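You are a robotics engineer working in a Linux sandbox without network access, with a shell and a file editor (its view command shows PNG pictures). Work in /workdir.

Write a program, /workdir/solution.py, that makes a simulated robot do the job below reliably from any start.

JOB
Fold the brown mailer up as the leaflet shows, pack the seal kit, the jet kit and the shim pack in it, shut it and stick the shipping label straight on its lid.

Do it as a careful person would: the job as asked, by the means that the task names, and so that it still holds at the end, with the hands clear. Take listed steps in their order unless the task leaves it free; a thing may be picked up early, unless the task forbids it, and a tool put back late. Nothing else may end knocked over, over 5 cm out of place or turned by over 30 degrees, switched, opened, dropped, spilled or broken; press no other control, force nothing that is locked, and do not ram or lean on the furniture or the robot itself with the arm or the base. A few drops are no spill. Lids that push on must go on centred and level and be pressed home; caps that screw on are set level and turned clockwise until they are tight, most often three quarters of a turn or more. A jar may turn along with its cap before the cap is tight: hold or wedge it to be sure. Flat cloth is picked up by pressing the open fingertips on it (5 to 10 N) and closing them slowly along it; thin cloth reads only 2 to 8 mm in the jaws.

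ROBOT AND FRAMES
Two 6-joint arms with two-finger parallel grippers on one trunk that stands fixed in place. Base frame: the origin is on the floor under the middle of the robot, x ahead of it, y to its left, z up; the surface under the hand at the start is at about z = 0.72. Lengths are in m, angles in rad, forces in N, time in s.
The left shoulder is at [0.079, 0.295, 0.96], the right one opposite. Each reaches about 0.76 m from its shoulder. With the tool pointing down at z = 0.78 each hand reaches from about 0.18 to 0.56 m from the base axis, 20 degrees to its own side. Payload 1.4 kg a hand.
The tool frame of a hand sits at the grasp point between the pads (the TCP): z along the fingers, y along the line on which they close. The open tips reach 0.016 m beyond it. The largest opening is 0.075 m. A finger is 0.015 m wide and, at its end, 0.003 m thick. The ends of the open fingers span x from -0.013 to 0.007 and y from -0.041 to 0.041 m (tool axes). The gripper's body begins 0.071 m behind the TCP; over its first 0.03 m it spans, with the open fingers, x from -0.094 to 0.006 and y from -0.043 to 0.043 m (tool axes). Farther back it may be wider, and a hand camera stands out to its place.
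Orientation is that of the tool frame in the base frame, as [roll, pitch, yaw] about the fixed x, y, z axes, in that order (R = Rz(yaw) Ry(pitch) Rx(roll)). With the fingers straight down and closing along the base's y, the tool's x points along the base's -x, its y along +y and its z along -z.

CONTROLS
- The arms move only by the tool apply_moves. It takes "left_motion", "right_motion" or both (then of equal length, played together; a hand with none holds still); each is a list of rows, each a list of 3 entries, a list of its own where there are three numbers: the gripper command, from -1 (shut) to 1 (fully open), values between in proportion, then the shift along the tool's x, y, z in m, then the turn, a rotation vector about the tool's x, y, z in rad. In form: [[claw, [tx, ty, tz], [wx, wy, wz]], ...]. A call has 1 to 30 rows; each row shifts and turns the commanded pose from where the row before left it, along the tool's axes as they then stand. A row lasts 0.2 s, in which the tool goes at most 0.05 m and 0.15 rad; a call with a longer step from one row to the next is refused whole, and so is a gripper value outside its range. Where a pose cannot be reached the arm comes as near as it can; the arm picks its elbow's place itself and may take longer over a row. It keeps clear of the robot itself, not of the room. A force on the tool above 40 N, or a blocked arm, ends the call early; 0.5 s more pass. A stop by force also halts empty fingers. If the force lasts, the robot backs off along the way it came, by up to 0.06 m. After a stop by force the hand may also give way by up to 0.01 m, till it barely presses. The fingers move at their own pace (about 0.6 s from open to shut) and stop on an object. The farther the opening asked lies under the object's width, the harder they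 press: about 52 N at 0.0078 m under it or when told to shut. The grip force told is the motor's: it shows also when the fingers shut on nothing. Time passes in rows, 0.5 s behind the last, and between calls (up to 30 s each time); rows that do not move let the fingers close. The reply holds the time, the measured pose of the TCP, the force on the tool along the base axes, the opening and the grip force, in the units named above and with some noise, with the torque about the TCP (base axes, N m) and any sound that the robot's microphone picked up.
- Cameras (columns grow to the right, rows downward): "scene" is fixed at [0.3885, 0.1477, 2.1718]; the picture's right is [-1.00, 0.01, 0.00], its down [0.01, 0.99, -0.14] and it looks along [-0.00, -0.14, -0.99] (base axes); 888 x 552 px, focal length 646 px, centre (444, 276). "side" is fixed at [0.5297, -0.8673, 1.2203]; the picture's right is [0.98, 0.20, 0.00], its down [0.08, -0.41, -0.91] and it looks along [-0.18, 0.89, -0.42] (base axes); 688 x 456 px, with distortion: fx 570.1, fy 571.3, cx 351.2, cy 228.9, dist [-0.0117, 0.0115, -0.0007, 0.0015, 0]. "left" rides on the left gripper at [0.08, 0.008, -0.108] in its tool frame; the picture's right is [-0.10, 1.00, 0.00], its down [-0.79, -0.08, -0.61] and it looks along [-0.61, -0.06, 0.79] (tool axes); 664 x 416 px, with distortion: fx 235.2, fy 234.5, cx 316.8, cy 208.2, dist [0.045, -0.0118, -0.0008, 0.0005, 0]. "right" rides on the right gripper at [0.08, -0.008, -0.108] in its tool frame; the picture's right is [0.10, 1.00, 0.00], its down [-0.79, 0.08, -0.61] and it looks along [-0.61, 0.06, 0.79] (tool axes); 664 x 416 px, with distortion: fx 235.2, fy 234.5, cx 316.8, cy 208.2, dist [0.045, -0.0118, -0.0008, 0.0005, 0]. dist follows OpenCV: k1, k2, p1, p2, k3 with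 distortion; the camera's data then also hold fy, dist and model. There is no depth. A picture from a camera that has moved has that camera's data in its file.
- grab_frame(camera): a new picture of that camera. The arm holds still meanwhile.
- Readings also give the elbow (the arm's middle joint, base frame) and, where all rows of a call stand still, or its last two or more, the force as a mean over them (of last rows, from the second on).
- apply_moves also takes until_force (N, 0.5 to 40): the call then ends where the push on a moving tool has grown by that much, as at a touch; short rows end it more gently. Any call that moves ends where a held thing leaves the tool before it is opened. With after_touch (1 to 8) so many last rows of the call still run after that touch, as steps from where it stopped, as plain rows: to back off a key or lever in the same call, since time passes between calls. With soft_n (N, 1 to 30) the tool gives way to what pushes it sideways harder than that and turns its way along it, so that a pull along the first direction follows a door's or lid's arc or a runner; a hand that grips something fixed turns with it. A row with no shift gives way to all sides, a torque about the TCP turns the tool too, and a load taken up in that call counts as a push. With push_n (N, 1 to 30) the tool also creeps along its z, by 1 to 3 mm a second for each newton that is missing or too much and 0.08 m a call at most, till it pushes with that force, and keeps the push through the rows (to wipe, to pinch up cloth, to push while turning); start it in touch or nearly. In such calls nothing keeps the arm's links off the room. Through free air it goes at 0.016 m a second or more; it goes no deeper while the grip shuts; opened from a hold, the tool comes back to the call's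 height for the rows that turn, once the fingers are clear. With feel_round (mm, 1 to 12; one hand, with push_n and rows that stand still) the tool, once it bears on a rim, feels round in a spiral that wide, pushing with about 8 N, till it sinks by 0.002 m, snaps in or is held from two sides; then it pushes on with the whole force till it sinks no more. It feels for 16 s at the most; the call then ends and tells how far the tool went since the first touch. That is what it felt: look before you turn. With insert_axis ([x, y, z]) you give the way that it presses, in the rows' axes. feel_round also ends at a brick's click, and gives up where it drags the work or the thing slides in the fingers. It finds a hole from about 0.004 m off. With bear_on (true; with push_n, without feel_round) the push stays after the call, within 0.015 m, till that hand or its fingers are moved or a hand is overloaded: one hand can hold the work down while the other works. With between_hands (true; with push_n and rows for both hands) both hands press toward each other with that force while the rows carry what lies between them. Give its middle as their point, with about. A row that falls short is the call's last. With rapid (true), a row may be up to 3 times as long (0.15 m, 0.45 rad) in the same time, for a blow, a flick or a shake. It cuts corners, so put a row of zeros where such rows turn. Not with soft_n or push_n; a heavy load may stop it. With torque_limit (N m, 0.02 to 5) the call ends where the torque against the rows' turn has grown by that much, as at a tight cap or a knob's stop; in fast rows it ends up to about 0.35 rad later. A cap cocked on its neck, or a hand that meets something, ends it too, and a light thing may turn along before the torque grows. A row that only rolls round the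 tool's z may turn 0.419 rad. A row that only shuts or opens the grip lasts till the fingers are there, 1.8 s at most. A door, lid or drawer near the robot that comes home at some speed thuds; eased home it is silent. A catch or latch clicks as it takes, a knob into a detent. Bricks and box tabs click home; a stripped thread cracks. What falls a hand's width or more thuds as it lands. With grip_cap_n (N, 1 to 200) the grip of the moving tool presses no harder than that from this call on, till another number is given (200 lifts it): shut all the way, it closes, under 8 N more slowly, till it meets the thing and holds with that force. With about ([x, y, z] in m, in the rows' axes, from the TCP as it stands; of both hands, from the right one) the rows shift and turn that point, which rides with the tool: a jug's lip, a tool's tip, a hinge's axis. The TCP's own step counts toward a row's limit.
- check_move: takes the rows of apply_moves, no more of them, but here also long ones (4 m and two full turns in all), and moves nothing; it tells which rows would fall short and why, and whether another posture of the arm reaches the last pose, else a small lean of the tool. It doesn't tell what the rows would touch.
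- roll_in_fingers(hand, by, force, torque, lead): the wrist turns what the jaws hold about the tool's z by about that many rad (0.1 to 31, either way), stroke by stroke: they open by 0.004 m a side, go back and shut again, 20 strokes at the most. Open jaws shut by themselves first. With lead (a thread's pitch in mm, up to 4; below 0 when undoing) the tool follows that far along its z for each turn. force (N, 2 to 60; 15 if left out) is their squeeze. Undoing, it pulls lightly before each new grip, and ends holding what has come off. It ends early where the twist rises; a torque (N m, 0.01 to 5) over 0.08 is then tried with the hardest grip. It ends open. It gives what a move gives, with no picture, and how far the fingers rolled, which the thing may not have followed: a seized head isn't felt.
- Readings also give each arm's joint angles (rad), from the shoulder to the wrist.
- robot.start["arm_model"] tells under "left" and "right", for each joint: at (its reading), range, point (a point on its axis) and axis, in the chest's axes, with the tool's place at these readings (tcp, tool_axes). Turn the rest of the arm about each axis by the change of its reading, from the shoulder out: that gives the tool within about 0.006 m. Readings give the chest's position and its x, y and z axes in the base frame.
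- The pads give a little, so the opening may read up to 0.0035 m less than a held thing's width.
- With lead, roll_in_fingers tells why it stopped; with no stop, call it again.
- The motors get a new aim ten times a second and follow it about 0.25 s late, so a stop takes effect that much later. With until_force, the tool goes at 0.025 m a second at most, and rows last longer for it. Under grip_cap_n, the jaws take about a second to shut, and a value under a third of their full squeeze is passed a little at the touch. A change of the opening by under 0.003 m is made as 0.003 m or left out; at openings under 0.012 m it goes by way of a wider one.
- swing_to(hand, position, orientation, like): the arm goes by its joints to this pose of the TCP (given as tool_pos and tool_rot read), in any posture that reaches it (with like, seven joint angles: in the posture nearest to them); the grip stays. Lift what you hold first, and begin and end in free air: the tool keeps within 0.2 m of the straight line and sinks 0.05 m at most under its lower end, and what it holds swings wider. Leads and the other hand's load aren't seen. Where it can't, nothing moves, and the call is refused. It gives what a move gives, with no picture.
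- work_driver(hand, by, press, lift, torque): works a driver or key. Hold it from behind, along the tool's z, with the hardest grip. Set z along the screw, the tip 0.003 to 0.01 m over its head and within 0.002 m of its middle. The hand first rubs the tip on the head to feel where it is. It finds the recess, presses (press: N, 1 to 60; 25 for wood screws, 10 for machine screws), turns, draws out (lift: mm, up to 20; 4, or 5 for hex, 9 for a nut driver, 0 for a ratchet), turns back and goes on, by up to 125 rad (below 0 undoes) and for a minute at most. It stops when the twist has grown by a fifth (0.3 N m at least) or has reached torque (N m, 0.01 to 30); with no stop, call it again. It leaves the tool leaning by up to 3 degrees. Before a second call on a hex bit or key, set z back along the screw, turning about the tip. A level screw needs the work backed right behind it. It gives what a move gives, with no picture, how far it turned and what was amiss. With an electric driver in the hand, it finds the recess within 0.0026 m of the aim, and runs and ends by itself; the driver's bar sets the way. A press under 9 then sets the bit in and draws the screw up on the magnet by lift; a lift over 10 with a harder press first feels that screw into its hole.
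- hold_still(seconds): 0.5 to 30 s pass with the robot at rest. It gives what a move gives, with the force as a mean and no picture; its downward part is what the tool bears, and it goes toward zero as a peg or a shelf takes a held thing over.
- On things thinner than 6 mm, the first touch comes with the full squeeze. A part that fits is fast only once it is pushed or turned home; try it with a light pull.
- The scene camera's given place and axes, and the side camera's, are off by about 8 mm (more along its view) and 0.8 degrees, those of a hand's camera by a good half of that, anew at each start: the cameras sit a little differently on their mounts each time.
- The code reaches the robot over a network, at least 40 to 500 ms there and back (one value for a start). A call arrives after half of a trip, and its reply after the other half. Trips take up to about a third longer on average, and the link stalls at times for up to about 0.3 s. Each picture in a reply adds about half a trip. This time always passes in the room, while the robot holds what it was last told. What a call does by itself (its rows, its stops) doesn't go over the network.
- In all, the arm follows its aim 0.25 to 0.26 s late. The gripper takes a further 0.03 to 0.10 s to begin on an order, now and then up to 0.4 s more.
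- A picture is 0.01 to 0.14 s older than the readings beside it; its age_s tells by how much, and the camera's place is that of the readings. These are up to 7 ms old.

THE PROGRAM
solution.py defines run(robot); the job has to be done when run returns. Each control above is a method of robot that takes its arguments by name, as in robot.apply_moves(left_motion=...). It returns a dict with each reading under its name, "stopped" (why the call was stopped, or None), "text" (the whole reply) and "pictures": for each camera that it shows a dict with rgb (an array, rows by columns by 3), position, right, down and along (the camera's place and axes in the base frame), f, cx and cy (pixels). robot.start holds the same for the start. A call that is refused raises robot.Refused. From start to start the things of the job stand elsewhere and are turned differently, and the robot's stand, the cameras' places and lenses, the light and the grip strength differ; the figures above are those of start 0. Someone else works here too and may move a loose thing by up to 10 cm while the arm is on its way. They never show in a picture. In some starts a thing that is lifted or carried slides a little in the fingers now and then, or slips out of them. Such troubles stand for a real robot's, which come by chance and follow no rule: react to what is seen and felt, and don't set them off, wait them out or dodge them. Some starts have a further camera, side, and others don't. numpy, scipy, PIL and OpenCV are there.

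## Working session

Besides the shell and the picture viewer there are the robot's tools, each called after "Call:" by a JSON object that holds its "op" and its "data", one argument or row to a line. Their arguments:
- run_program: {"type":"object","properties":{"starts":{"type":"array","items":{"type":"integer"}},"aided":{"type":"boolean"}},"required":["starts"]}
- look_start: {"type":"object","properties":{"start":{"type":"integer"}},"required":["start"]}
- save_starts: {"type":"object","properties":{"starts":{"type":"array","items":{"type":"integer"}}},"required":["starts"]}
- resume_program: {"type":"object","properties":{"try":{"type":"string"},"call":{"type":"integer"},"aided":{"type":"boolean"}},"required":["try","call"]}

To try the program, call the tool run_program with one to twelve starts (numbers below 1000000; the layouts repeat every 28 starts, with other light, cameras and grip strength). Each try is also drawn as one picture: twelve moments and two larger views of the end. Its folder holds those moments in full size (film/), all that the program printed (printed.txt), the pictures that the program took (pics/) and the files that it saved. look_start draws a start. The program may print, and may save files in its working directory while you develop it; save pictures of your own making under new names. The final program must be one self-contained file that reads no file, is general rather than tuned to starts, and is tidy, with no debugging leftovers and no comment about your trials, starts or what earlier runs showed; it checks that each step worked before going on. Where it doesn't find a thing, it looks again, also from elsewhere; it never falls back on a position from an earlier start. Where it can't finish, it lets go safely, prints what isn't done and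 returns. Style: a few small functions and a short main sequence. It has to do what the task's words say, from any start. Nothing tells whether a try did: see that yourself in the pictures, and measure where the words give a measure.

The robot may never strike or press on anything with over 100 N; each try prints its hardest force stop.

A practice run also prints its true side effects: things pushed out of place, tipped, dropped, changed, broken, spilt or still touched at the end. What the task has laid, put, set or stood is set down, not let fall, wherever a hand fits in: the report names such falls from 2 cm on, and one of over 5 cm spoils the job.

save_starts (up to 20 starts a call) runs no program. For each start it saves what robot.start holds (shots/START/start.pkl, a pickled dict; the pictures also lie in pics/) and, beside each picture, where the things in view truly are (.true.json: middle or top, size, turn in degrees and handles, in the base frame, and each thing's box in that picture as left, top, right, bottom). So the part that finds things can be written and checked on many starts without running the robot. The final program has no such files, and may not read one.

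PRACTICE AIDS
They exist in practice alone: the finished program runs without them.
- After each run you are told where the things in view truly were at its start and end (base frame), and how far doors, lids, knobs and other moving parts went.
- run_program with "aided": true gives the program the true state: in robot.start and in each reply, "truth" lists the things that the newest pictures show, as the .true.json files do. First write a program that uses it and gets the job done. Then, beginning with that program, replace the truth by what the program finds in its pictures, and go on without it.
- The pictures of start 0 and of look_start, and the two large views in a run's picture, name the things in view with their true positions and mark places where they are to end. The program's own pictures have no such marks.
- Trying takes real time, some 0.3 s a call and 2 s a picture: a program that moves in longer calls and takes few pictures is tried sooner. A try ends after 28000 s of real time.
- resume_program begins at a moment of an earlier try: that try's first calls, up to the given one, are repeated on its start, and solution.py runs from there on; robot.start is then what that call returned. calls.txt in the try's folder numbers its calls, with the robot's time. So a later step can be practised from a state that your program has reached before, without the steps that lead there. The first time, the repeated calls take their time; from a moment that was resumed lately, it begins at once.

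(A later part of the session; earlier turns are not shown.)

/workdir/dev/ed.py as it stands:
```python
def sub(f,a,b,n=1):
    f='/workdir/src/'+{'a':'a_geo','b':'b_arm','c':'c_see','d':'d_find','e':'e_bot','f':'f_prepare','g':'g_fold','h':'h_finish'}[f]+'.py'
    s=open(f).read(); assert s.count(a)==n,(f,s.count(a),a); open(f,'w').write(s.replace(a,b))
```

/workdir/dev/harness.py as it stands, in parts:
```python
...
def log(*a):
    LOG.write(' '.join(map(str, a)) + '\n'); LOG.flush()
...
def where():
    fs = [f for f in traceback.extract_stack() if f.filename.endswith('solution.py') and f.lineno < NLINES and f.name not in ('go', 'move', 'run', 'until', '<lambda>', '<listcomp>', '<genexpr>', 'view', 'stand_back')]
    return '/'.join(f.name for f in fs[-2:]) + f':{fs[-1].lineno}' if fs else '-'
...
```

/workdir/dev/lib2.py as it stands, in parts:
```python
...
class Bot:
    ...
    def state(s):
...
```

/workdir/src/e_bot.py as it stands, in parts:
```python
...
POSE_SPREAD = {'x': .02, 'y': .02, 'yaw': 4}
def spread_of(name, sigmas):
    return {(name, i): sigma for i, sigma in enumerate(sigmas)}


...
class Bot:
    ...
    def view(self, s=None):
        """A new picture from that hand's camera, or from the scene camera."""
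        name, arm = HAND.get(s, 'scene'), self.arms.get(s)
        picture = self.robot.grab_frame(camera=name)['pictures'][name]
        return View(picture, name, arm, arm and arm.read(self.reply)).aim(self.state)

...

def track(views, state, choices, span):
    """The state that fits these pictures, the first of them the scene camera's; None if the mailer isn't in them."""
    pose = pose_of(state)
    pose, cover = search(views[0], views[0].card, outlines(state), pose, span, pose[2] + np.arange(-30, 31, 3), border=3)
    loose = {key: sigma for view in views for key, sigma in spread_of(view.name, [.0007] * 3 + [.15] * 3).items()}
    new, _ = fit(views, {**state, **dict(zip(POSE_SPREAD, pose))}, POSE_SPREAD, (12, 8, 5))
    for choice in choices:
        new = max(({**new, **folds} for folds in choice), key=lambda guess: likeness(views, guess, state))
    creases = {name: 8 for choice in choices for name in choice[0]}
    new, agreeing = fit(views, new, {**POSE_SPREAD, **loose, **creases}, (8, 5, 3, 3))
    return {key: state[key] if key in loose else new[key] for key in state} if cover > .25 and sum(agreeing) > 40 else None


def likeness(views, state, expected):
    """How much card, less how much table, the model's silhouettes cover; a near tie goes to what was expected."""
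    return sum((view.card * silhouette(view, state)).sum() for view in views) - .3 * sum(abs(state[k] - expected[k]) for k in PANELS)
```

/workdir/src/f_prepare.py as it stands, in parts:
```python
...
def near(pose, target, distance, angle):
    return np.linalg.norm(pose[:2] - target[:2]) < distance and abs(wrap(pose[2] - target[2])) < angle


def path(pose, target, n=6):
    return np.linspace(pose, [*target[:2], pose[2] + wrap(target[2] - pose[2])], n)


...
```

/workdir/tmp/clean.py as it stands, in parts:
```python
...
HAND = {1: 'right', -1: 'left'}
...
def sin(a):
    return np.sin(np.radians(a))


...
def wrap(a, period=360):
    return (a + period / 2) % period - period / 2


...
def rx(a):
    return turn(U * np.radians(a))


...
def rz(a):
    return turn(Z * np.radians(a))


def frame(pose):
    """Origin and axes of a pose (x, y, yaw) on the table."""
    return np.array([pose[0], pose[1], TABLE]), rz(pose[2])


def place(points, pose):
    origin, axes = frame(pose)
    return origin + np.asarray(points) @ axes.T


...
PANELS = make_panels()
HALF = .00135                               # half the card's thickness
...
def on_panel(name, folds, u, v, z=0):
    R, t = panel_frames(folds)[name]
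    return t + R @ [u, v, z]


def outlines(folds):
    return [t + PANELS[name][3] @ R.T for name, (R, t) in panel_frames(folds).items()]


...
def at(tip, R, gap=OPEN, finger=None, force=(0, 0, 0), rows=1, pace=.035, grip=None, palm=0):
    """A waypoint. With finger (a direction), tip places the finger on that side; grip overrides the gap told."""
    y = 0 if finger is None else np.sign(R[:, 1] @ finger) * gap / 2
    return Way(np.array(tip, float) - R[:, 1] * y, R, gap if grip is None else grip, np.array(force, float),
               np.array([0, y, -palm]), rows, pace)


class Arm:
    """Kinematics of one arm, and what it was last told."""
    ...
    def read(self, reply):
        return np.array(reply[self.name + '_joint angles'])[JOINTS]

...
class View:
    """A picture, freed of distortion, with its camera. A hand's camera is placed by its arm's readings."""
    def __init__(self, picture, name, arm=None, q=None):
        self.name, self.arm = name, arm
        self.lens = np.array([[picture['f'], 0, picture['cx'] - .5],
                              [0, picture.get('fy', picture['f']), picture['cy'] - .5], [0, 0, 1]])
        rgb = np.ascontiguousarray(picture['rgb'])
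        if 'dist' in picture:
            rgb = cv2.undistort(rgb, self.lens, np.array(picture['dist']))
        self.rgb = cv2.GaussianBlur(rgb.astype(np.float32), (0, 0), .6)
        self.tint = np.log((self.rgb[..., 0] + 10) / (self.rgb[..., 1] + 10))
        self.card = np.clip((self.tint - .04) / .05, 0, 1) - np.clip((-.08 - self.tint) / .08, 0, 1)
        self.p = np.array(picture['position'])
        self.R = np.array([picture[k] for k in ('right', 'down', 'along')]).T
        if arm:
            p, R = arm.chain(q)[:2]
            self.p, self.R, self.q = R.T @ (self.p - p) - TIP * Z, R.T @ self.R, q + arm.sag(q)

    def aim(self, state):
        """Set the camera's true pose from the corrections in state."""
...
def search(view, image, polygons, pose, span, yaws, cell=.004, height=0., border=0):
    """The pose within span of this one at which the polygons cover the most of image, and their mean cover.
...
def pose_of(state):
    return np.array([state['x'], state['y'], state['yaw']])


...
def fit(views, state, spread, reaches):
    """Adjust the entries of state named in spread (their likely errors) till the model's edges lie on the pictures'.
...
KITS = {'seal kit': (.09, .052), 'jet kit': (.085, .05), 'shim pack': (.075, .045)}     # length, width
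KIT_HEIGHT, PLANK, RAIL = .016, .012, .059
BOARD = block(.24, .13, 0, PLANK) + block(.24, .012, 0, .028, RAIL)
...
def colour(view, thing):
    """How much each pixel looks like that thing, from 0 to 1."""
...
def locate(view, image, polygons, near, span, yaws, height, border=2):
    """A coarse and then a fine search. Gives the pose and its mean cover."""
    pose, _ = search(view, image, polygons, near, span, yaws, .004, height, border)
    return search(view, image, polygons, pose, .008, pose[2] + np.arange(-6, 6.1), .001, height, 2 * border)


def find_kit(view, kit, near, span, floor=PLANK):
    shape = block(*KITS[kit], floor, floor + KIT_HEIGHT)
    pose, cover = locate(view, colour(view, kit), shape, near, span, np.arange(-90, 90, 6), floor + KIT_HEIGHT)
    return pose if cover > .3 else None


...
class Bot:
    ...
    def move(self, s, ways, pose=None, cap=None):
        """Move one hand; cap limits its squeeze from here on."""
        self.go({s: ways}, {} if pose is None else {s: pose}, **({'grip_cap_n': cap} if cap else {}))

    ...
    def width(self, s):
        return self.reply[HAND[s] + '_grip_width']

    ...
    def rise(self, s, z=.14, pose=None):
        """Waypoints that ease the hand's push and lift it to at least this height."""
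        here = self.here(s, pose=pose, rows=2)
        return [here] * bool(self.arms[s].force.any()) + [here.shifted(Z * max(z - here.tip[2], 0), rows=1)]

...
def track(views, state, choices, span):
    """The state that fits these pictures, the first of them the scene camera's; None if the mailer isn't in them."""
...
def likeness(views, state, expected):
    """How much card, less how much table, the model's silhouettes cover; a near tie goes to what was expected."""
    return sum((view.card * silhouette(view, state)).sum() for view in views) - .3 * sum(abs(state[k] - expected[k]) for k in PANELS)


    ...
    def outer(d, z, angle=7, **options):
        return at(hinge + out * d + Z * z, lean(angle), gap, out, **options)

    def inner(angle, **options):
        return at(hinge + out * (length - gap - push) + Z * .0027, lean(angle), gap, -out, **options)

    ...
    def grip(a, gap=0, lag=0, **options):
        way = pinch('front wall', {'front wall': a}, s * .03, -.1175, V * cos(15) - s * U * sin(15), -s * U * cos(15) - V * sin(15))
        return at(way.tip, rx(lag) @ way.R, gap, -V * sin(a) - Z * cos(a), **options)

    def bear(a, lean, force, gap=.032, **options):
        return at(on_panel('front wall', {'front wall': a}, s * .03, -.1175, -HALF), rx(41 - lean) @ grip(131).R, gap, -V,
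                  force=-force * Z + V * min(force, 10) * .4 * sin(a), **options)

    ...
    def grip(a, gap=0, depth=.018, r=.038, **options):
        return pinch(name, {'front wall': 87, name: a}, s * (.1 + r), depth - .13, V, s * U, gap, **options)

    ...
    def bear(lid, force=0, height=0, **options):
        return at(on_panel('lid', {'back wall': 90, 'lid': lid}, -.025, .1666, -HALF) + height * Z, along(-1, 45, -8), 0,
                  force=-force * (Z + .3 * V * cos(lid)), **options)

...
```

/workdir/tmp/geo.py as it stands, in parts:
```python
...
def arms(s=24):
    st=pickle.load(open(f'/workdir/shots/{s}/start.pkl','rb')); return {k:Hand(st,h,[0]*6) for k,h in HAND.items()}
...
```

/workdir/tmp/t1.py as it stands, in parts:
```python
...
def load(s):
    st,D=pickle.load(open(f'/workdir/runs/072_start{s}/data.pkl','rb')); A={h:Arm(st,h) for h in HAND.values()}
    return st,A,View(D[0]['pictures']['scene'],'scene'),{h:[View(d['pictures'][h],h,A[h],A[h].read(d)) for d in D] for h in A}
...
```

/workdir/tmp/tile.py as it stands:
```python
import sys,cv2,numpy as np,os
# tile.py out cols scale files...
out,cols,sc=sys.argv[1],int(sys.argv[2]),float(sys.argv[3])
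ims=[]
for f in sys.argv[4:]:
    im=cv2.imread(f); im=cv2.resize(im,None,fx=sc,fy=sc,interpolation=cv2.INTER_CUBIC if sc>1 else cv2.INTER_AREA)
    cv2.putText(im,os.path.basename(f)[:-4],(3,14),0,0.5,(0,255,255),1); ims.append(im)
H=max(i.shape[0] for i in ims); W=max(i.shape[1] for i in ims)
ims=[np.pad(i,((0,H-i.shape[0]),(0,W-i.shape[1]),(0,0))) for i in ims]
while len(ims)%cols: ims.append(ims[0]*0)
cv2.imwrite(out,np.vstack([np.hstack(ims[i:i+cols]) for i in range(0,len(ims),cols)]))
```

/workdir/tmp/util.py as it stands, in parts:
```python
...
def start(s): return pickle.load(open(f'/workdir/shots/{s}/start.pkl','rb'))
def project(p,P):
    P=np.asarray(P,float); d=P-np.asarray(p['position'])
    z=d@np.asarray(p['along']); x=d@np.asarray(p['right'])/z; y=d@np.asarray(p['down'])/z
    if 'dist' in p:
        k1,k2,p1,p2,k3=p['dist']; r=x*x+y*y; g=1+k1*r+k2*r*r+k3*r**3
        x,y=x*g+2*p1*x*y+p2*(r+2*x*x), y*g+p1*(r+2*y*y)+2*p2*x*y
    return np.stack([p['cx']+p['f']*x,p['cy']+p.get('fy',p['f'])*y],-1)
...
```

```bash
cd /workdir; dev/lg 074_start3 6 9 | cut -c1-175 | head -120
```

```text
==== 6 fold the front wall call 143 sim 294 real 528
147 299s straddle:886 L -40,-88,6 e0,-4,2 F-3,-3,5 w75 M5,8,2/-1
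148 305s straddle:891 L -40,-89,1 e0,-6,0 F0,-6,18 w74 M5,8,2/-1
149 308s straddle:893 L -40,-74,20 e-0,1,-5 F2,5,17 w55 M5,9,2/-1 F=14
150 309s straddle:894 L -40,-82,32 e0,-7,6 F3,5,-0 w75 M5,9,1/-1
151 311s straddle:897 L -41,-101,62 e-1,0,-1 F4,4,-1 w75 M5,9,2/-1
   LOOK#14 pic59 406,48/-89.5 moved 4,-0/-0.3 err -5,5/0.5 F 11>16(14?) rfe 0>-1(0) lfe 0>-0(0)
156 319s straddle:886 L -39,-94,5 e1,-15,1 F0,-6,5 w75 M5,5,2/-1
157 321s straddle:891 L -38,-92,2 e2,-13,1 F1,-8,21 w71 M5,6,2/-1
158 323s straddle:893 L -37,-81,24 e3,-10,-1 F1,-4,17 w65 M5,6,1/-1 F=57
159 325s straddle:894 L -37,-73,31 e3,-2,6 F-3,-8,2 w75 M5,10,1/-1 F=25
160 327s straddle:897 L -39,-97,61 e1,1,-2 F3,4,-1 w75 M5,10,2/-1
   LOOK#15 pic62 411,48/-89.8 moved 5,0/-0.4 err -5,5/0.2 F 27>26(25?) rfe -1>-0(0) lfe -0>0(0)
165 335s drag:842 R 147,-2,4 e2,-2,1 F1,1,5 w0 L -147,1,4 e-2,1,1 F-1,-2,8 w0 M5,4,1/-0
166 338s drag:848 R 146,20,5 e2,11,2 F1,-2,2 w0 L -149,28,7 e-3,19,4 F-1,-2,1 w0 M6,-0,2/-3
   LOOK#16 pic65 437,51/-92.0 moved -5,0/-2.0 err -4,6/1.0
171 348s overfold_front_wall:1016 L -30,-96,26 e-0,0,2 F-1,-1,1 w50 M6,4,2/-1 B=38
172 350s overfold_front_wall:1018 L -26,-90,50 e4,2,1 F-1,-1,1 w3 M6,2,6/1/T4 F=52
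173 352s overfold_front_wall:1024 L -29,-64,52 e1,-2,-5 F-1,-4,2 w3 M5,4,3/-0/T1 F=88
174 354s overfold_front_wall:1026 L 6,-156,55 e2,-4,-2 F-1,2,1 w3 M38,-89,4/-0/T2
175 356s overfold_front_wall:1030 L -27,-21,41 e3,3,-3 F-0,-3,4 w3 M7,11,1/-1 F=129
176 361s overfold_front_wall:1031 L -42,-25,7 e-12,-28,-20 F2,-6,21 w31 M5,26,1/-2 B=37 F=96
177 365s overfold_front_wall:1034 L -42,-25,6 e-12,-32,-13 F1,-9,25 w31 M5,26,1/-2
178 368s overfold_front_wall:1034 L -42,-25,6 e-12,-34,-6 F2,-5,28 w31 M5,26,1/-2
179 371s overfold_front_wall:1035 L -32,-60,127 e-2,2,-3 F0,-0,-2 w40 M6,-1,38/2/T36 F=65
   LOOK#17 pic68 348,18/-86.9 moved 6,-0/5.1 err 9,5/3.1 F 92>118(65?) rfe -40>-31(-1) lfe -40>-34(-1)
==== 7 fold the front ears call 180 sim 374 real 662
184 379s press:864 L -154,4,4 e1,4,1 F2,2,14 w30 M4,-22,2/-3
185 385s act:1065 R 116,-88,53 e-0,-1,3 F-0,0,1 w75 M4,-22,2/-3
186 387s act:1066 R 140,-66,51 e5,-18,-2 F1,-3,1 w2 M4,-20,2/-3 rfe=26
187 393s act:1071 R 56,-62,52 e-7,-8,-0 F-1,-0,-0 w2 M7,-12,2/-0 F=90 rfe=163
188 398s act:1072 R 95,-31,119 e-2,-1,-3 F2,-3,-1 w30 M7,-12,2/-0 F=74 rfe=90
   LOOK#18 pic71 332,17/-86.4 moved -16,-1/0.4 err -4,6/0.6 rfe 91>-68(90) F 118>103(74?)
193 408s press:864 L -156,3,4 e-1,3,1 F1,-1,11 w30 M6,4,2/-1
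194 413s act:1065 R 104,-67,62 e-13,21,12 F-1,-1,6 w75 M6,4,1/-1 F=92 rfe=114
195 415s act:1066 R 120,-30,66 e-14,19,13 F1,-2,6 w0 M6,4,2/-1 rfe=69
   raise missed the ear act:1070
196 418s back_off:629 R 134,-52,82 e-1,-3,-1 F0,-0,-2 w25 M6,4,1/-1 rfe=71
197 419s back_off:630 R 133,-51,167 e-2,-2,-3 F-0,-1,-3 w25 M6,4,1/-1 F=74
198 422s back_off:629 L -157,-0,31 e-2,-0,-2 F0,1,-2 w42 M5,4,2/-1
199 423s back_off:630 L -157,-2,166 e-2,-1,-4 F1,0,-2 w42 M5,4,2/-1
   LOOK#19 pic74 332,19/-86.5 moved -0,2/-0.1 err -4,7/0.5 rfe -68>19(71) F 103>74(74?)
204 434s press:864 L -156,2,4 e-1,2,1 F2,-0,11 w30 M8,4,1/-1
205 441s act:1068 R 141,-52,53 e7,-3,0 F1,1,2 w2 M3,-4,5/-4/T2 low=2 rfe=28
206 448s act:1071 R 53,-50,45 e-10,5,-7 F-3,1,-1 w2 M10,3,2/-1/T1 low=-2 F=86 rfe=164
207 452s act:1072 R 100,-29,118 e3,1,-4 F0,-1,-3 w30 M8,-1,2/-3 low=-0 F=74 rfe=91
   LOOK#20 pic77 327,17/-88.0 moved -5,-2/-1.5 err -4,6/1.0 rfe 91>85(91) F 74>74(74?)
212 462s press:864 R 157,-1,4 e2,-1,1 F0,-1,13 w30 M7,4,1/-1
213 468s act:1065 L -117,-84,51 e-0,4,0 F-0,-1,1 w75 M7,4,1/-1
214 470s act:1066 L -137,-48,52 e-3,1,-1 F-2,-2,2 w2 M7,2,3/-0/T1 lfe=24
215 476s act:1071 L -55,-52,50 e8,2,-2 F5,-0,-2 w2 M7,3,2/-0 F=86 lfe=164
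216 481s act:1072 L -101,-27,119 e-5,3,-2 F0,-1,-2 w30 M7,3,1/-0 F=74 lfe=91
   LOOK#21 pic80 326,17/-87.7 moved -1,-0/0.3 err -4,6/0.3 lfe 91>65(91) F 74>74(74?)
221 491s press:864 R 155,-2,4 e-0,-2,1 F1,0,13 w30 M7,3,1/-0
222 497s act:1068 L -116,-31,54 e0,-1,-0 F-2,1,2 w3 M6,1,3/1/T1 lfe=67
223 504s act:1071 L -59,-43,45 e4,11,-7 F3,1,0 w2 M-0,9,3/-3/T1 F=82 row=-3 rwt=2 lfe=162
224 508s act:1072 L -104,-30,118 e-7,0,-4 F-0,1,-2 w30 M1,3,1/-1 F=74 row=-0 lfe=94
   LOOK#22 pic83 325,23/-88.3 moved -1,6/-0.7 err -4,6/0.7 lfe 91>90(94) F 74>75(74?)
==== 8 square the blank again call 225 sim 513 real 915
229 518s drag:842 R 145,1,4 e-0,1,0 F0,2,7 w0 L -146,3,3 e-1,3,0 F1,1,8 w0 M6,4,1/-1
230 521s drag:848 R 147,37,5 e1,18,2 F1,-2,3 w0 L -144,48,7 e-0,24,4 F1,-0,2 w0 M8,15,2/-2 rwt=1
   LOOK#23 pic86 405,19/-91.2 moved 10,-1/-1.2 err -4,7/0.8
==== 9 roll the left side call 231 sim 526 real 936
235 532s take_ear:955 R 99,68,57 e-0,1,2 F-1,-1,0 w2 M7,4,2/-1 rbe=90
236 535s act:1138 R 100,25,44 e1,-4,-1 F-0,-1,8 w2 M6,6,2/-1 B=81
   LOOK#24 pic88 406,18/-91.8 moved 1,-2/-0.5 err -5,5/0.2 B 83>80(81)
240 543s roll_side:1097 L -198,-15,36 e6,0,6 F0,-1,1 w0 R 95,23,42 e-2,-3,-1 F-0,-1,5 w2 M5,4,2/1 liw=45 B=84 lwt=7 low=6
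241 546s roll_side:1106 L -119,2,95 e5,-6,-1 F-1,1,2 w30 R 92,24,42 e-5,-3,-0 F2,-1,3 w2 M3,5,3/1/T1 liw=37 lwt=6 low=84
242 547s roll_side:1106 L -109,-0,77 e-5,-8,-5 F-2,0,6 w59 R 92,23,42 e-5,-3,-0 F2,2,3 w2 M3,4,1/1 liw=62 lwt=32 lbe=106 low=92 lfe=96
243 548s roll_side:1106 L -96,-2,49 e-6,-10,-7 F-2,-4,6 w66 R 88,22,41 e-9,-2,0 F2,-0,6 w2 M-1,3,1/2 liw=91 lwt=36 lbe=92 low=90 lfe=91
244 549s roll_side:1106 L -92,10,41 e-0,2,9 F-0,-3,9 w50 R 92,23,40 e-5,-1,-0 F-2,2,3 w2 M-5,7,1/-1 liw=102 lwt=31 rbe=88 rfe=88 lfe=89
245 551s roll_side:1106 L -89,21,41 e9,13,20 F-6,-6,9 w36 R 97,24,40 e-0,-0,-0 F-1,0,4 w2 M1,13,1/-3 liw=115 lwt=28
246 553s latch_side:1115 L -86,26,42 e16,12,22 F-4,-6,11 w37 M5,16,1/-4 liw=112 lwt=30
247 555s latch_side:1116 L -87,27,40 e15,13,25 F-3,-10,25 w36 M5,17,1/-4
248 557s latch_side:1120 L -90,26,34 e12,12,19 F-3,-8,28 w34 M5,17,1/-4 liw=114 lwt=33
249 560s latch_side:1120 L -90,26,33 e12,12,18 F-0,-7,25 w30 M6,17,1/-4 lwt=38
250 564s latch_side:1120 L -98,26,26 e4,12,11 F-2,-1,22 w13 M6,17,1/-4 liw=122 lwt=53 lbe=90
251 566s latch_side:1120 L -97,22,20 e5,8,5 F-4,-3,20 w16 M5,16,1/-4 liw=124 lwt=48
252 569s latch_side:1120 L -100,20,18 e2,6,3 F-4,-1,24 w10 M5,16,1/-4 liw=122 lwt=57
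253 571s latch_side:1120 L -100,18,16 e2,4,1 F-0,1,23 w14 M4,16,1/-4 liw=114 lwt=62
254 574s latch_side:1120 L -100,17,16 e2,3,1 F-4,-0,25 w10 M5,16,1/-4 liw=116 lwt=64
255 576s latch_side:1120 L -100,17,15 e2,3,0 F0,2,25 w14 M4,16,2/-4 liw=111 lwt=66
256 578s latch_side:1121 L -100,-19,98 e2,1,-2 F-0,1,-2 w30 M4,12,2/-2 liw=74 lwt=36 low=51 rbe=89 lfe=87
257 580s act:1143 R 101,-7,120 e3,-1,0 F0,0,-2 w30 M5,12,2/-1
   LOOK#25 pic91 401,58/-89.3 moved -5,40/2.5 err -17,46/3.7 low 90>85(51) lwt 85>85(35) liw 95>95(73) B 90>46(84?)
262 590s take_ear:955 R 96,62,56 e-3,1,1 F-0,0,1 w0 M46,17,2/-4 B=39
   raise missed the ear take_ear:957
263 593s back_off:629 R 98,58,78 e-1,-3,-7 F0,-2,-1 w25 M46,17,2/-4
263 UPSET back_off:630 the right hand cannot reach M46,17,2/-4
264 595s back_off:629 L -180,6,195 e-1,-1,-5 F1,-6,-2 w62 M46,17,2/-4
265 596s back_off:630 L -180,7,196 e-0,0,-4 F-0,-0,-1 w62 M46,17,2/-4
   LOOK#26 pic94 412,17/-92.3 moved 12,-41/-3.0 err -6,5/0.7 low 85>49(51) lwt 85>35(35) liw 95>56(73) B 46>37(39?)
==== FAILED 9 GiveUp('the left side does not lock')
270 604s back_off:629 R 180,-6,196 e-0,-2,-4 F1,-2,-2 w62 M5,6,2/-1
271 604s back_off:630 R 180,-6,196 e-0,-2,-4 F0,1,-1 w62 M5,6,2/-1
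272 607s back_off:629 L -260,-22,195 e-1,0,-5 F1,1,-1 w62 M5,6,2/-1
273 608s back_off:630 L -261,-22,195 e-1,0,-5 F1,0,-1 w62 M5,6,2/-1
TRUTH liw=73 B=39 lwt=35 lbe=90 low=51 F=74 rbe=89 row=0 LID=-1 rwt=1 riw=22 rw=0 rfe=88 lw=0 TK=-0 lfe=87
```

```bash
cd /workdir; ls runs/074_start23/pics | head -40; cat tmp/util.py | head -40; cat runs/074_start23/pics/012_scene.json 2>/dev/null | head -c 600; cat dev/ed.py
```

```text
000_left.json
000_left.png
000_right.json
000_right.png
000_scene.json
000_scene.png
000_side.json
000_side.png
002_scene.json
002_scene.png
003_right.json
003_right.png
004_left.json
004_left.png
006_right.json
006_right.png
007_left.json
007_left.png
010_right.json
010_right.png
011_left.json
011_left.png
013_right.json
013_right.png
014_left.json
014_left.png
017_right.json
017_right.png
018_left.json
018_left.png
021_scene.json
021_scene.png
023_scene.json
023_scene.png
025_scene.json
025_scene.png
import cv2, numpy as np, json, glob, pickle
def truth(s):
    T={}
    for f in glob.glob(f'/workdir/shots/{s}/pics/*.true.json'):
        for t in json.load(open(f))['things']: T[t['name']]=t
    return T
def start(s): return pickle.load(open(f'/workdir/shots/{s}/start.pkl','rb'))
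def project(p,P):
    P=np.asarray(P,float); d=P-np.asarray(p['position'])
    z=d@np.asarray(p['along']); x=d@np.asarray(p['right'])/z; y=d@np.asarray(p['down'])/z
    if 'dist' in p:
        k1,k2,p1,p2,k3=p['dist']; r=x*x+y*y; g=1+k1*r+k2*r*r+k3*r**3
        x,y=x*g+2*p1*x*y+p2*(r+2*x*x), y*g+p1*(r+2*y*y)+2*p2*x*y
    return np.stack([p['cx']+p['f']*x,p['cy']+p.get('fy',p['f'])*y],-1)
def ortho(p,o,ex,ey,us,vs):
    U,V=np.meshgrid(us,vs)
    P=np.asarray(o)+U[...,None]*np.asarray(ex)+V[...,None]*np.asarray(ey)
    m=project(p,P).astype(np.float32)
    return cv2.remap(p['rgb'],m[...,0],m[...,1],cv2.INTER_CUBIC)
def rz_(d):
    c,s=np.cos(np.radians(d)),np.sin(np.radians(d)); return np.array([[c,-s,0],[s,c,0],[0,0,1]])
def board(s):
    T=truth(s); k=T['shim pack']; yaw=k['yaw']-90
    return np.array([*(np.array(k['centre'])+rz_(yaw)@[0,.01,0])[:2],(yaw+180)%360-180])
def sub(f,a,b,n=1):
    f='/workdir/src/'+{'a':'a_geo','b':'b_arm','c':'c_see','d':'d_find','e':'e_bot','f':'f_prepare','g':'g_fold','h':'h_finish'}[f]+'.py'
    s=open(f).read(); assert s.count(a)==n,(f,s.count(a),a); open(f,'w').write(s.replace(a,b))
```

```bash
cd /workdir; cat > dev/off.py <<'E'
"""offline access to a run's pictures: from off import *"""
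import sys, glob, json, pickle, os, time
sys.path.insert(0, '/workdir/tmp')
exec(''.join(open(f).read() for f in sorted(glob.glob('/workdir/src/*.py'))))
import util
def files(run): return [f for f in sorted(glob.glob(f'/workdir/runs/{run}/pics/*.png')) if not os.path.basename(f).startswith('000')]
def rgb(run, seq): return cv2.imread(files(run)[seq - 1])[..., ::-1].copy()
def pic(run, seq):
    f = files(run)[seq - 1]; p = json.load(open(f[:-3] + 'json')); p['rgb'] = rgb(run, seq); return p
ARMS = {n: Arm(util.start(0), n) for n in HAND.values()}
def looks(run): return pickle.load(open(f'/workdir/runs/{run}/looks.pkl', 'rb'))
def views(run, L):
    return [View({**m, 'rgb': rgb(run, m['seq'])}, name, ARMS.get(name), q).aim(L['state']) for m, name, q in L['views']]
def overlay(vs, state, out, scale=1, crop=True):
    ims = []
    for v in vs:
        v.aim(state); im = np.clip(v.rgb, 0, 255).astype(np.uint8)[..., ::-1].copy()
        P = [v.project(place(o, pose_of(state))) for o in outlines(state)]
        for p in P: cv2.polylines(im, [np.round(p * 16).astype(np.int32)], True, (255, 0, 255), 1, cv2.LINE_AA, 4)
        if v.name == 'scene':
            c = np.concatenate(P).mean(0).astype(int); im = cv2.resize(im[max(c[1] - 104, 0):max(c[1] - 104, 0) + 208, c[0] - 166:c[0] + 166], (664, 416))
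        ims.append(im)
    cv2.imwrite(out, cv2.resize(np.hstack(ims), None, fx=scale, fy=scale, interpolation=cv2.INTER_AREA))
E
cat runs/074_start23/pics/021_scene.json | head -c 700; echo
cd dev; python - <<'E'
from off import *
run='074_start23'
for seq in 12,13,14:
    p=pic(run,seq); p=p.get('camera',p) if 'f' not in p else p
    v=View(p,'scene').aim({})
    kits=[find_kit(v,k,(.5,.3,0),.3) for k in KITS]; print(kits)
    if all(k is not None for k in kits):
        row = kits[0] - kits[1]; near=np.array([*np.median(kits, 0)[:2], np.degrees(np.arctan2(row[1], row[0]))])
        wood = np.where(colour(v, 'seal kit') > .5, 1, v.card)
        print(near, locate(v, wood, BOARD, near, .08, near[2] + np.arange(-40, 41, 4), PLANK))
cv2.imwrite('/workdir/tmp/a.png',np.hstack([rgb(run,s)[150:500,250:650,::-1] for s in (12,13,14)]))
E
```

```text
{"position": [-0.1016, 0.2682, 2.1155], "right": [-0.6612, -0.7502, 0.0], "down": [-0.6817, 0.6008, -0.4175], "along": [0.3132, -0.276, -0.9087], "f": 758.3, "cx": 444.0, "cy": 276.0, "age_s": 0.058}
[array([ 0.403,  0.298, 41.   ]), array([ 0.508,  0.177, 41.   ]), array([ 0.455,  0.237, 41.   ])]
[  0.455       0.237     130.9504183] (array([  0.448    ,   0.231    , 130.9504183]), np.float32(0.54138577))
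[array([ 0.403,  0.298, 41.   ]), array([ 0.508,  0.177, 41.   ]), array([ 0.455,  0.237, 41.   ])]
[  0.455       0.237     130.9504183] (array([  0.448    ,   0.231    , 130.9504183]), np.float32(0.53595763))
[None, array([ 0.508,  0.177, 41.   ]), None]
```

View /workdir/tmp/a.png

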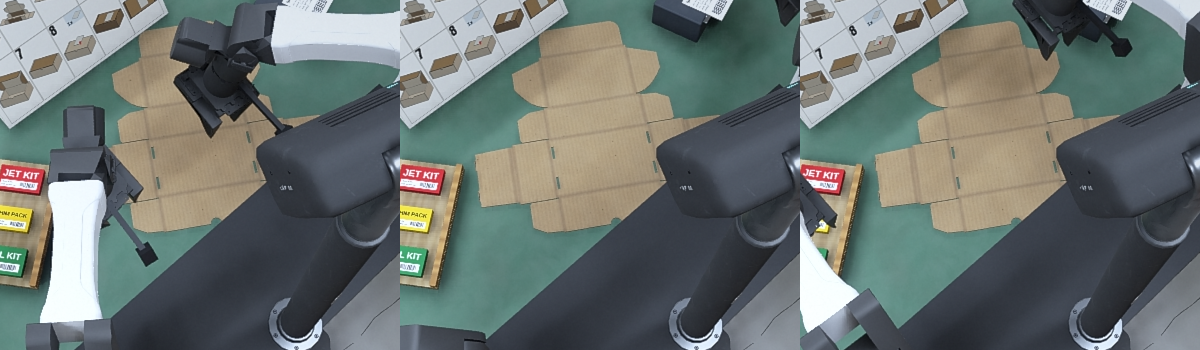

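```bash
cd /workdir/dev
python - <<'E'
from ed import sub
sub('d',"return pose if cover > .55 else None","return pose if cover > .4 else None")
sub('e','''    def here(self, s, shift''','''    def felt(self, s, finger=None):
        """Where the readings put the fingertips, or the finger on that side, in the mailer's frame."""
        arm, (origin, axes) = self.arms[s], frame(self.pose)
        tip, R = arm.tip(arm.read(self.reply))
        tip, y = axes.T @ (tip - origin), axes.T @ R[:, 1]
        return tip if finger is None else tip + y * np.sign(y @ finger) * self.width(s) / 2

    def here(self, s, shift''')
sub('g','''    pushed = outer(length - push, -.001, force=-3 * Z - 2 * out, pace=.007)
    bot.move(s, bot.rise(s, .1) + [outer(length + .008, .08), outer(length + .008, .012),
                                   outer(length + .008, -.001, force=-3 * Z, pace=.008), pushed, pushed])
    seated = inner(2, force=-19 * Z - 2 * out, rows=3)
    seated.contact *= .3
    try:
        bot.move(s, [seated, replace(seated, gap=gap - .005)], cap=cap)
        tipped = inner(-top, force=-19 * Z, grip=0)
        bot.move(s, [inner(-4, force=-19 * Z, grip=gap - .008), inner(-10, force=-19 * Z, grip=0), tipped, replace(tipped, rows=2)])
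''','''    bot.move(s, bot.rise(s, .1) + [outer(length + .008, .08), outer(length + .008, .012),
                                   outer(length + .008, -.001, force=-2 * Z, pace=.008)])
    for force in np.arange(3, 13, 1.5):
        bot.move(s, [outer(length - push, -.001, force=-2 * Z - force * out, rows=2)])
        slid = length - (bot.felt(s, out) - hinge) @ out
        if slid > .003:
            break
    hinge = hinge - slid * out
    seated = inner(2, force=-19 * Z - 2 * out, rows=3)
    seated.contact *= .3
    try:
        bot.move(s, [seated, replace(seated, gap=gap - .005)], cap=cap)
        tipped = inner(-top, force=-19 * Z, grip=0)
        bot.move(s, [inner(a, force=-19 * Z - out, grip=gap - .008) for a in (2, -4)] +
                 [inner(-10, force=-19 * Z, grip=0), tipped, replace(tipped, rows=2)])
''')
sub('g','''    def bear(a, lean, force, gap=.032, **options):
        return at(on_panel('front wall', {'front wall': a}, s * .03, -.1175, -HALF), rx(41 - lean) @ grip(131).R, gap, -V,
                  force=-force * Z + V * min(force, 10) * .4 * sin(a), **options)
''','''    def bear(a, lean, force, gap=.017, **options):
        return at(on_panel('front wall', {'front wall': a}, s * .03, -.1175, -HALF), rx(41 - lean) @ grip(131).R, gap, -V,
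                  force=-force * Z, **options)
''')
sub('g','''    arm = bot.arms[s]
    x, y, _ = arm.tip(arm.read(bot.reply))[0] - rz(bot.state['yaw']) @ grip(90).tip
''','''    x, y, _ = place(bot.felt(s) - grip(90).tip, bot.pose)
''')
sub('g','''    bot.move(s, [bear(133, 41, 8, .02, rows=2), bear(138, 28, 12), bear(141, 10, 14), bear(146, 8, 24, rows=2),
                 bear(150, 8, 32, rows=2), bear(152, 8, 32, rows=10)])
''','''    bot.move(s, [bear(138, 38, 9, .008, rows=2), bear(141, 25, 12, .012)])
    bot.move(s, [bear(143, 10, 14, .015), bear(146, 8, 24, .015, rows=2)])
    bot.move(s, [bear(150, 8, 32, rows=2), bear(152, 8, 32, rows=10)])
''')
sub('e','''    for choice in choices:
        new = max(({**new, **folds} for folds in choice), key=lambda guess: likeness(views, guess, state))
''','''    for choice in choices:
        new = max(({**new, **folds} for folds in choice), key=lambda guess: likeness(views, guess, state))
''')
E
cat > trk.py <<'E'
"""re-run the tracker on saved looks: python trk.py RUN_START [indices]"""
from off import *
def err(L, new):
    T = L['truth']; t = T['brown mailer']
    o = [f"err {np.round((pose_of(new)[:2] - t['centre'][:2]) * 1000)}/{wrap(new['yaw'] - t['yaw']):.1f}"]
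    for k in dict.fromkeys(k for c in L['choices'] for k in c[0]):
        o.append(f"{''.join(w[0] for w in k.split())} {L['state'][k]:.0f}>{new[k]:.0f}({T[k]['now'] if k in T else 0:.0f}{'?' * (k not in T or T[k]['n'] < L['n'] - 3)})")
    return ' '.join(o)
if __name__ == '__main__':
    run = sys.argv[1]; LL = looks(run)
    for i in map(int, sys.argv[2:]) if sys.argv[2:] else range(len(LL)):
        L = LL[i]; vs = views(run, L); t = time.time(); new = track(vs, L['state'], L['choices'], L['span'])
        print(i, err(L, new) if new else None, f'{time.time() - t:.1f}s')
        overlay(vs, new or L['state'], f'/workdir/tmp/trk{i}.png')
E
python trk.py 074_start3 17 18 21 25; python ../tmp/tile.py ../tmp/a.png 1 0.8 ../tmp/trk{17,18,25}.png
```

```text
17 err [9. 6.]/2.6 fw 92>118(65?) rfe -40>-30(-1) lfe -40>-34(-1) 0.3s
18 err [-4.  6.]/0.6 rfe 91>-68(90) fw 118>103(74?) 0.3s
21 err [-4.  6.]/0.3 lfe 91>65(91) fw 74>74(74?) 0.3s
25 err [-17.  46.]/3.7 low 90>85(51) lwt 85>85(35) liw 95>95(73) bw 90>46(84?) 0.3s
```

View /workdir/tmp/a.png

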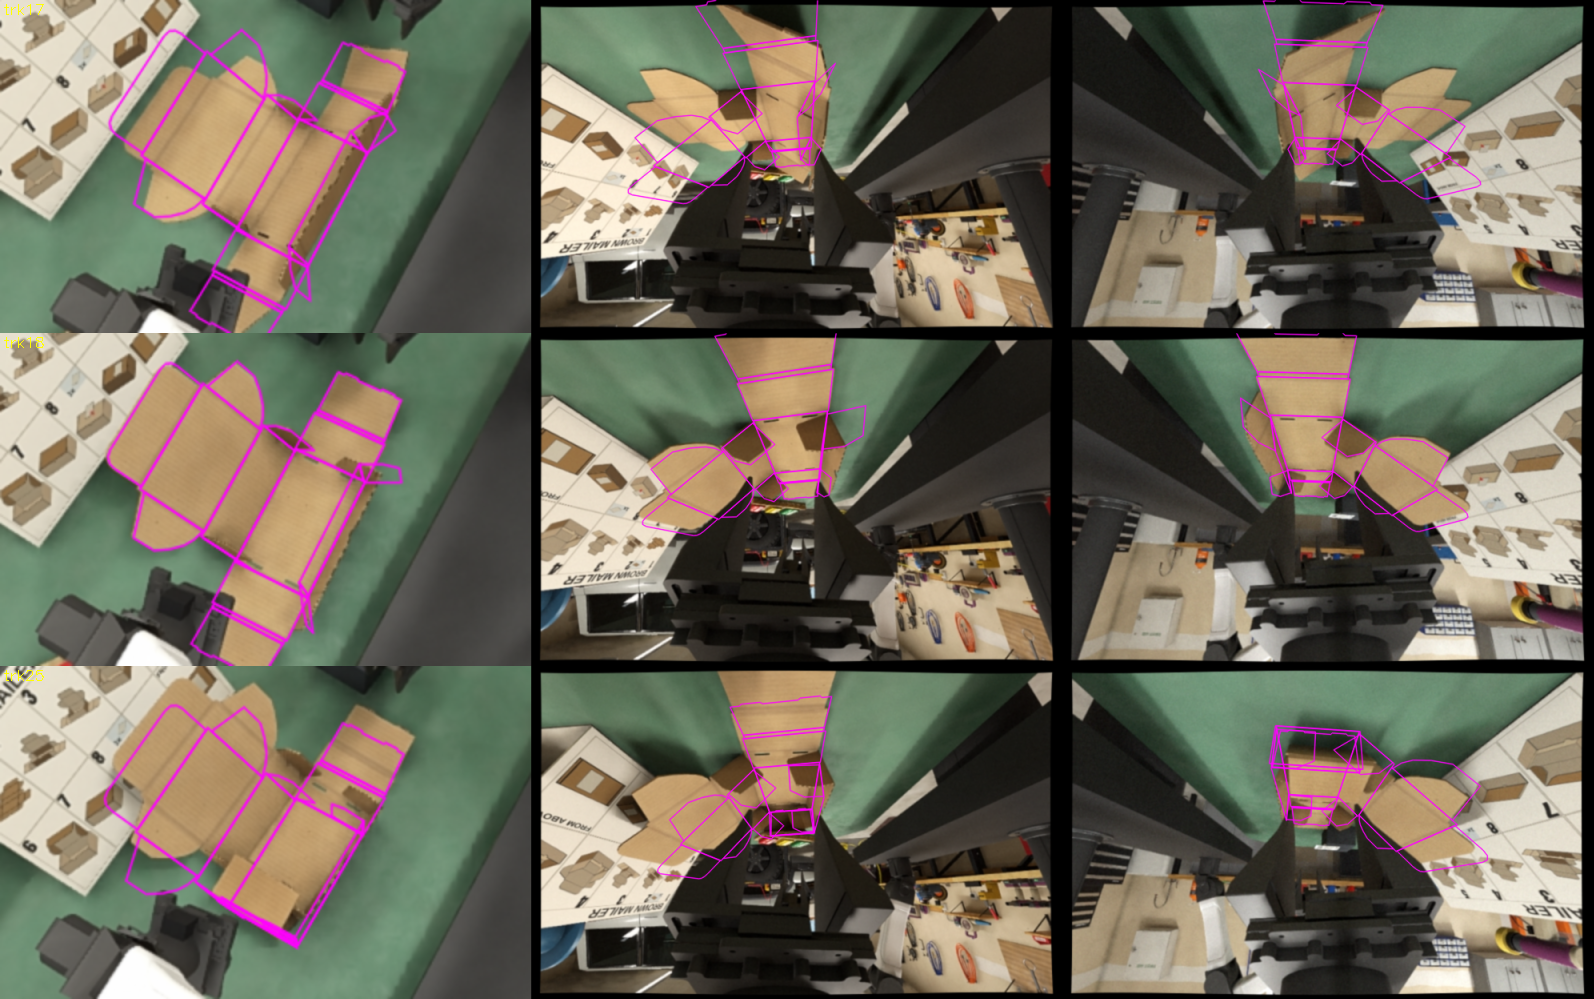

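```bash
cd /workdir/dev; python - <<'E'
from ed import sub
s=open('/workdir/src/e_bot.py').read()
i=s.index('def track(views')
s=s[:i]+'''def track(views, state, choices, span):
    """The state that fits these pictures, the first of them the scene camera's; None if the mailer isn't in them."""
    def score(guess):
        return sum(likeness(view, guess) for view in views) - .1 * sum(abs(guess[name] - state[name]) for name in PANELS)

    def choose(guess):
        for choice in choices:
            guess = max(({**guess, **folds} for folds in choice), key=score)
        return guess

    def settle(guess):
        pose, _ = search(views[0], views[0].card, outlines(guess), expected, span, expected[2] + np.arange(-30, 31, 3), border=3)
        guess, _ = fit(views, {**guess, **dict(zip(POSE_SPREAD, pose))}, POSE_SPREAD, (12, 8, 5))
        return fit(views, choose(choose(guess)), {**POSE_SPREAD, **loose, **creases}, (8, 5, 3, 3))

    expected, creases = pose_of(state), {name: 8 for choice in choices for name in choice[0]}
    loose = {key: sigma for view in views for key, sigma in spread_of(view.name, [.0007] * 3 + [.15] * 3).items()}
    new, agreeing = max(settle(state), settle(choose(state)), key=lambda result: score(result[0]))
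    return {key: state[key] if key in loose else new[key] for key in state} if sum(agreeing) > 40 else None


def likeness(view, state):
    """How much card, less how much table, the model covers in a picture; card counts less where a panel's shade is uneven."""
    card, shade = view.aim(state).card[::2, ::2], view.shade[::2, ::2]
    numbers = np.zeros(card.shape, np.uint8)
    panels = sorted((place(outline, pose_of(state)) for outline in outlines(state)), key=lambda p: -np.linalg.norm(p.mean(0) - view.eye))
    for i, panel in enumerate(panels):
        cv2.fillPoly(numbers, [np.round(view.project(panel) * 8).astype(np.int32)], i + 1, cv2.LINE_8, 4)
    covered = numbers > 0
    card, shade, numbers = card[covered], shade[covered], numbers[covered]
    weight = np.maximum(card, 0)
    means = np.bincount(numbers, weight * shade) / (np.bincount(numbers, weight) + 1e-6)
    return (card - weight * np.minimum(((shade - means[numbers]) / .5) ** 2, 1)).sum()
'''
open('/workdir/src/e_bot.py','w').write(s)
sub('c','''        self.card = np.clip''','''        self.shade = np.log(self.rgb[..., 0] + 10)
        self.card = np.clip''')
E
python trk.py 074_start3; python trk.py 074_start13 | tail -8
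```

```text
0 err [-4.  6.]/0.6 0.4s
1 err [-5.  4.]/0.2 0.4s
2 err [-5.  3.]/0.8 0.4s
3 err [-5.  3.]/0.5 riw 11>-1(0) 0.6s
4 err [-5.  3.]/0.4 riw 10>11(12) 0.6s
5 err [-5.  4.]/0.2 riw 22>21(23) 0.6s
6 err [-5.  5.]/0.6 liw 11>3(3) 0.6s
7 err [-5.  3.]/0.1 liw 14>16(17) 0.6s
8 err [-5.  4.]/0.3 liw 27>26(26) 0.6s
9 err [-5.  3.]/0.5 rbe 12>14(15) 0.8s
10 err [-5.  3.]/0.6 rbe 92>94(92) 0.8s
11 err [-5.  4.]/0.4 lbe 12>15(16) 0.9s
12 err [-4.  4.]/0.4 lbe 92>94(92) 0.8s
13 err [-5.  5.]/0.8 bw 39>39(41?) rbe 94>92(92) lbe 94>85(90) 1.1s
14 err [-5.  5.]/0.5 fw 11>16(14?) rfe 0>-2(0) lfe 0>-1(0) 1.0s
15 err [-5.  5.]/0.2 fw 27>26(25?) rfe -1>-1(0) lfe -0>-0(0) 1.0s
16 err [-4.  6.]/1.0 0.4s
17 err [-2.  1.]/5.3 fw 92>120(65?) rfe -40>-7(-1) lfe -40>-10(-1) 1.0s
18 err [-4.  6.]/0.5 rfe 91>80(90) fw 118>74(74?) 1.1s
19 err [-4.  7.]/0.5 rfe -68>65(71) fw 103>74(74?) 1.1s
20 err [-4.  7.]/1.0 rfe 91>80(91) fw 74>74(74?) 1.1s
21 err [-4.  7.]/0.3 lfe 91>90(91) fw 74>74(74?) 1.1s
22 err [-4.  6.]/0.7 lfe 91>100(94) fw 74>75(74?) 1.1s
23 err [-4.  7.]/0.8 0.4s
24 err [-5.  5.]/0.2 bw 83>80(81) 0.3s
25 err [-4.  6.]/0.5 low 90>50(51) lwt 85>36(35) liw 95>58(73) bw 90>37(84?) 0.7s
26 err [-6.  5.]/0.7 low 85>49(51) lwt 85>35(35) liw 95>56(73) bw 46>37(39?) 0.7s
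6 err [-3. -3.]/-0.0 liw 11>12(14) 0.6s
7 err [-2. -3.]/-0.7 liw 24>27(27) 0.6s
8 err [-2. -4.]/0.1 rbe 12>0(0) 0.8s
9 err [-2. -4.]/-0.1 rbe 12>-0(0) 0.8s
10 err [-1. -5.]/-0.2 rbe 12>0(0) 0.9s
11 err [-2. -4.]/-0.3 rbe 12>0(0) 0.8s
12 err [-2. -4.]/-0.5 rbe 12>0(0) 0.8s
13 err [-2. -4.]/-0.6 rbe 12>0(0) 0.8s
```

```bash
cd /workdir/dev; python - <<'E'
from ed import sub
sub('g',"bot.state[name] > 78, act","bot.state[name] > 70, act")
E
cd ..; dev/build "OPT.update()"; python dev/mock2.py 24 2>&1 | tail -8
```

```text
  File "sol", line 669, in until
  File "sol", line 933, in act
  File "/workdir/dev/mock2.py", line 98, in h
    r=f(*a,**k); after(*a,**k); return r
  File "sol", line 912, in straddle
  File "sol", line 619, in felt
TypeError: unsupported operand type(s) for *: 'float' and 'Any'
```

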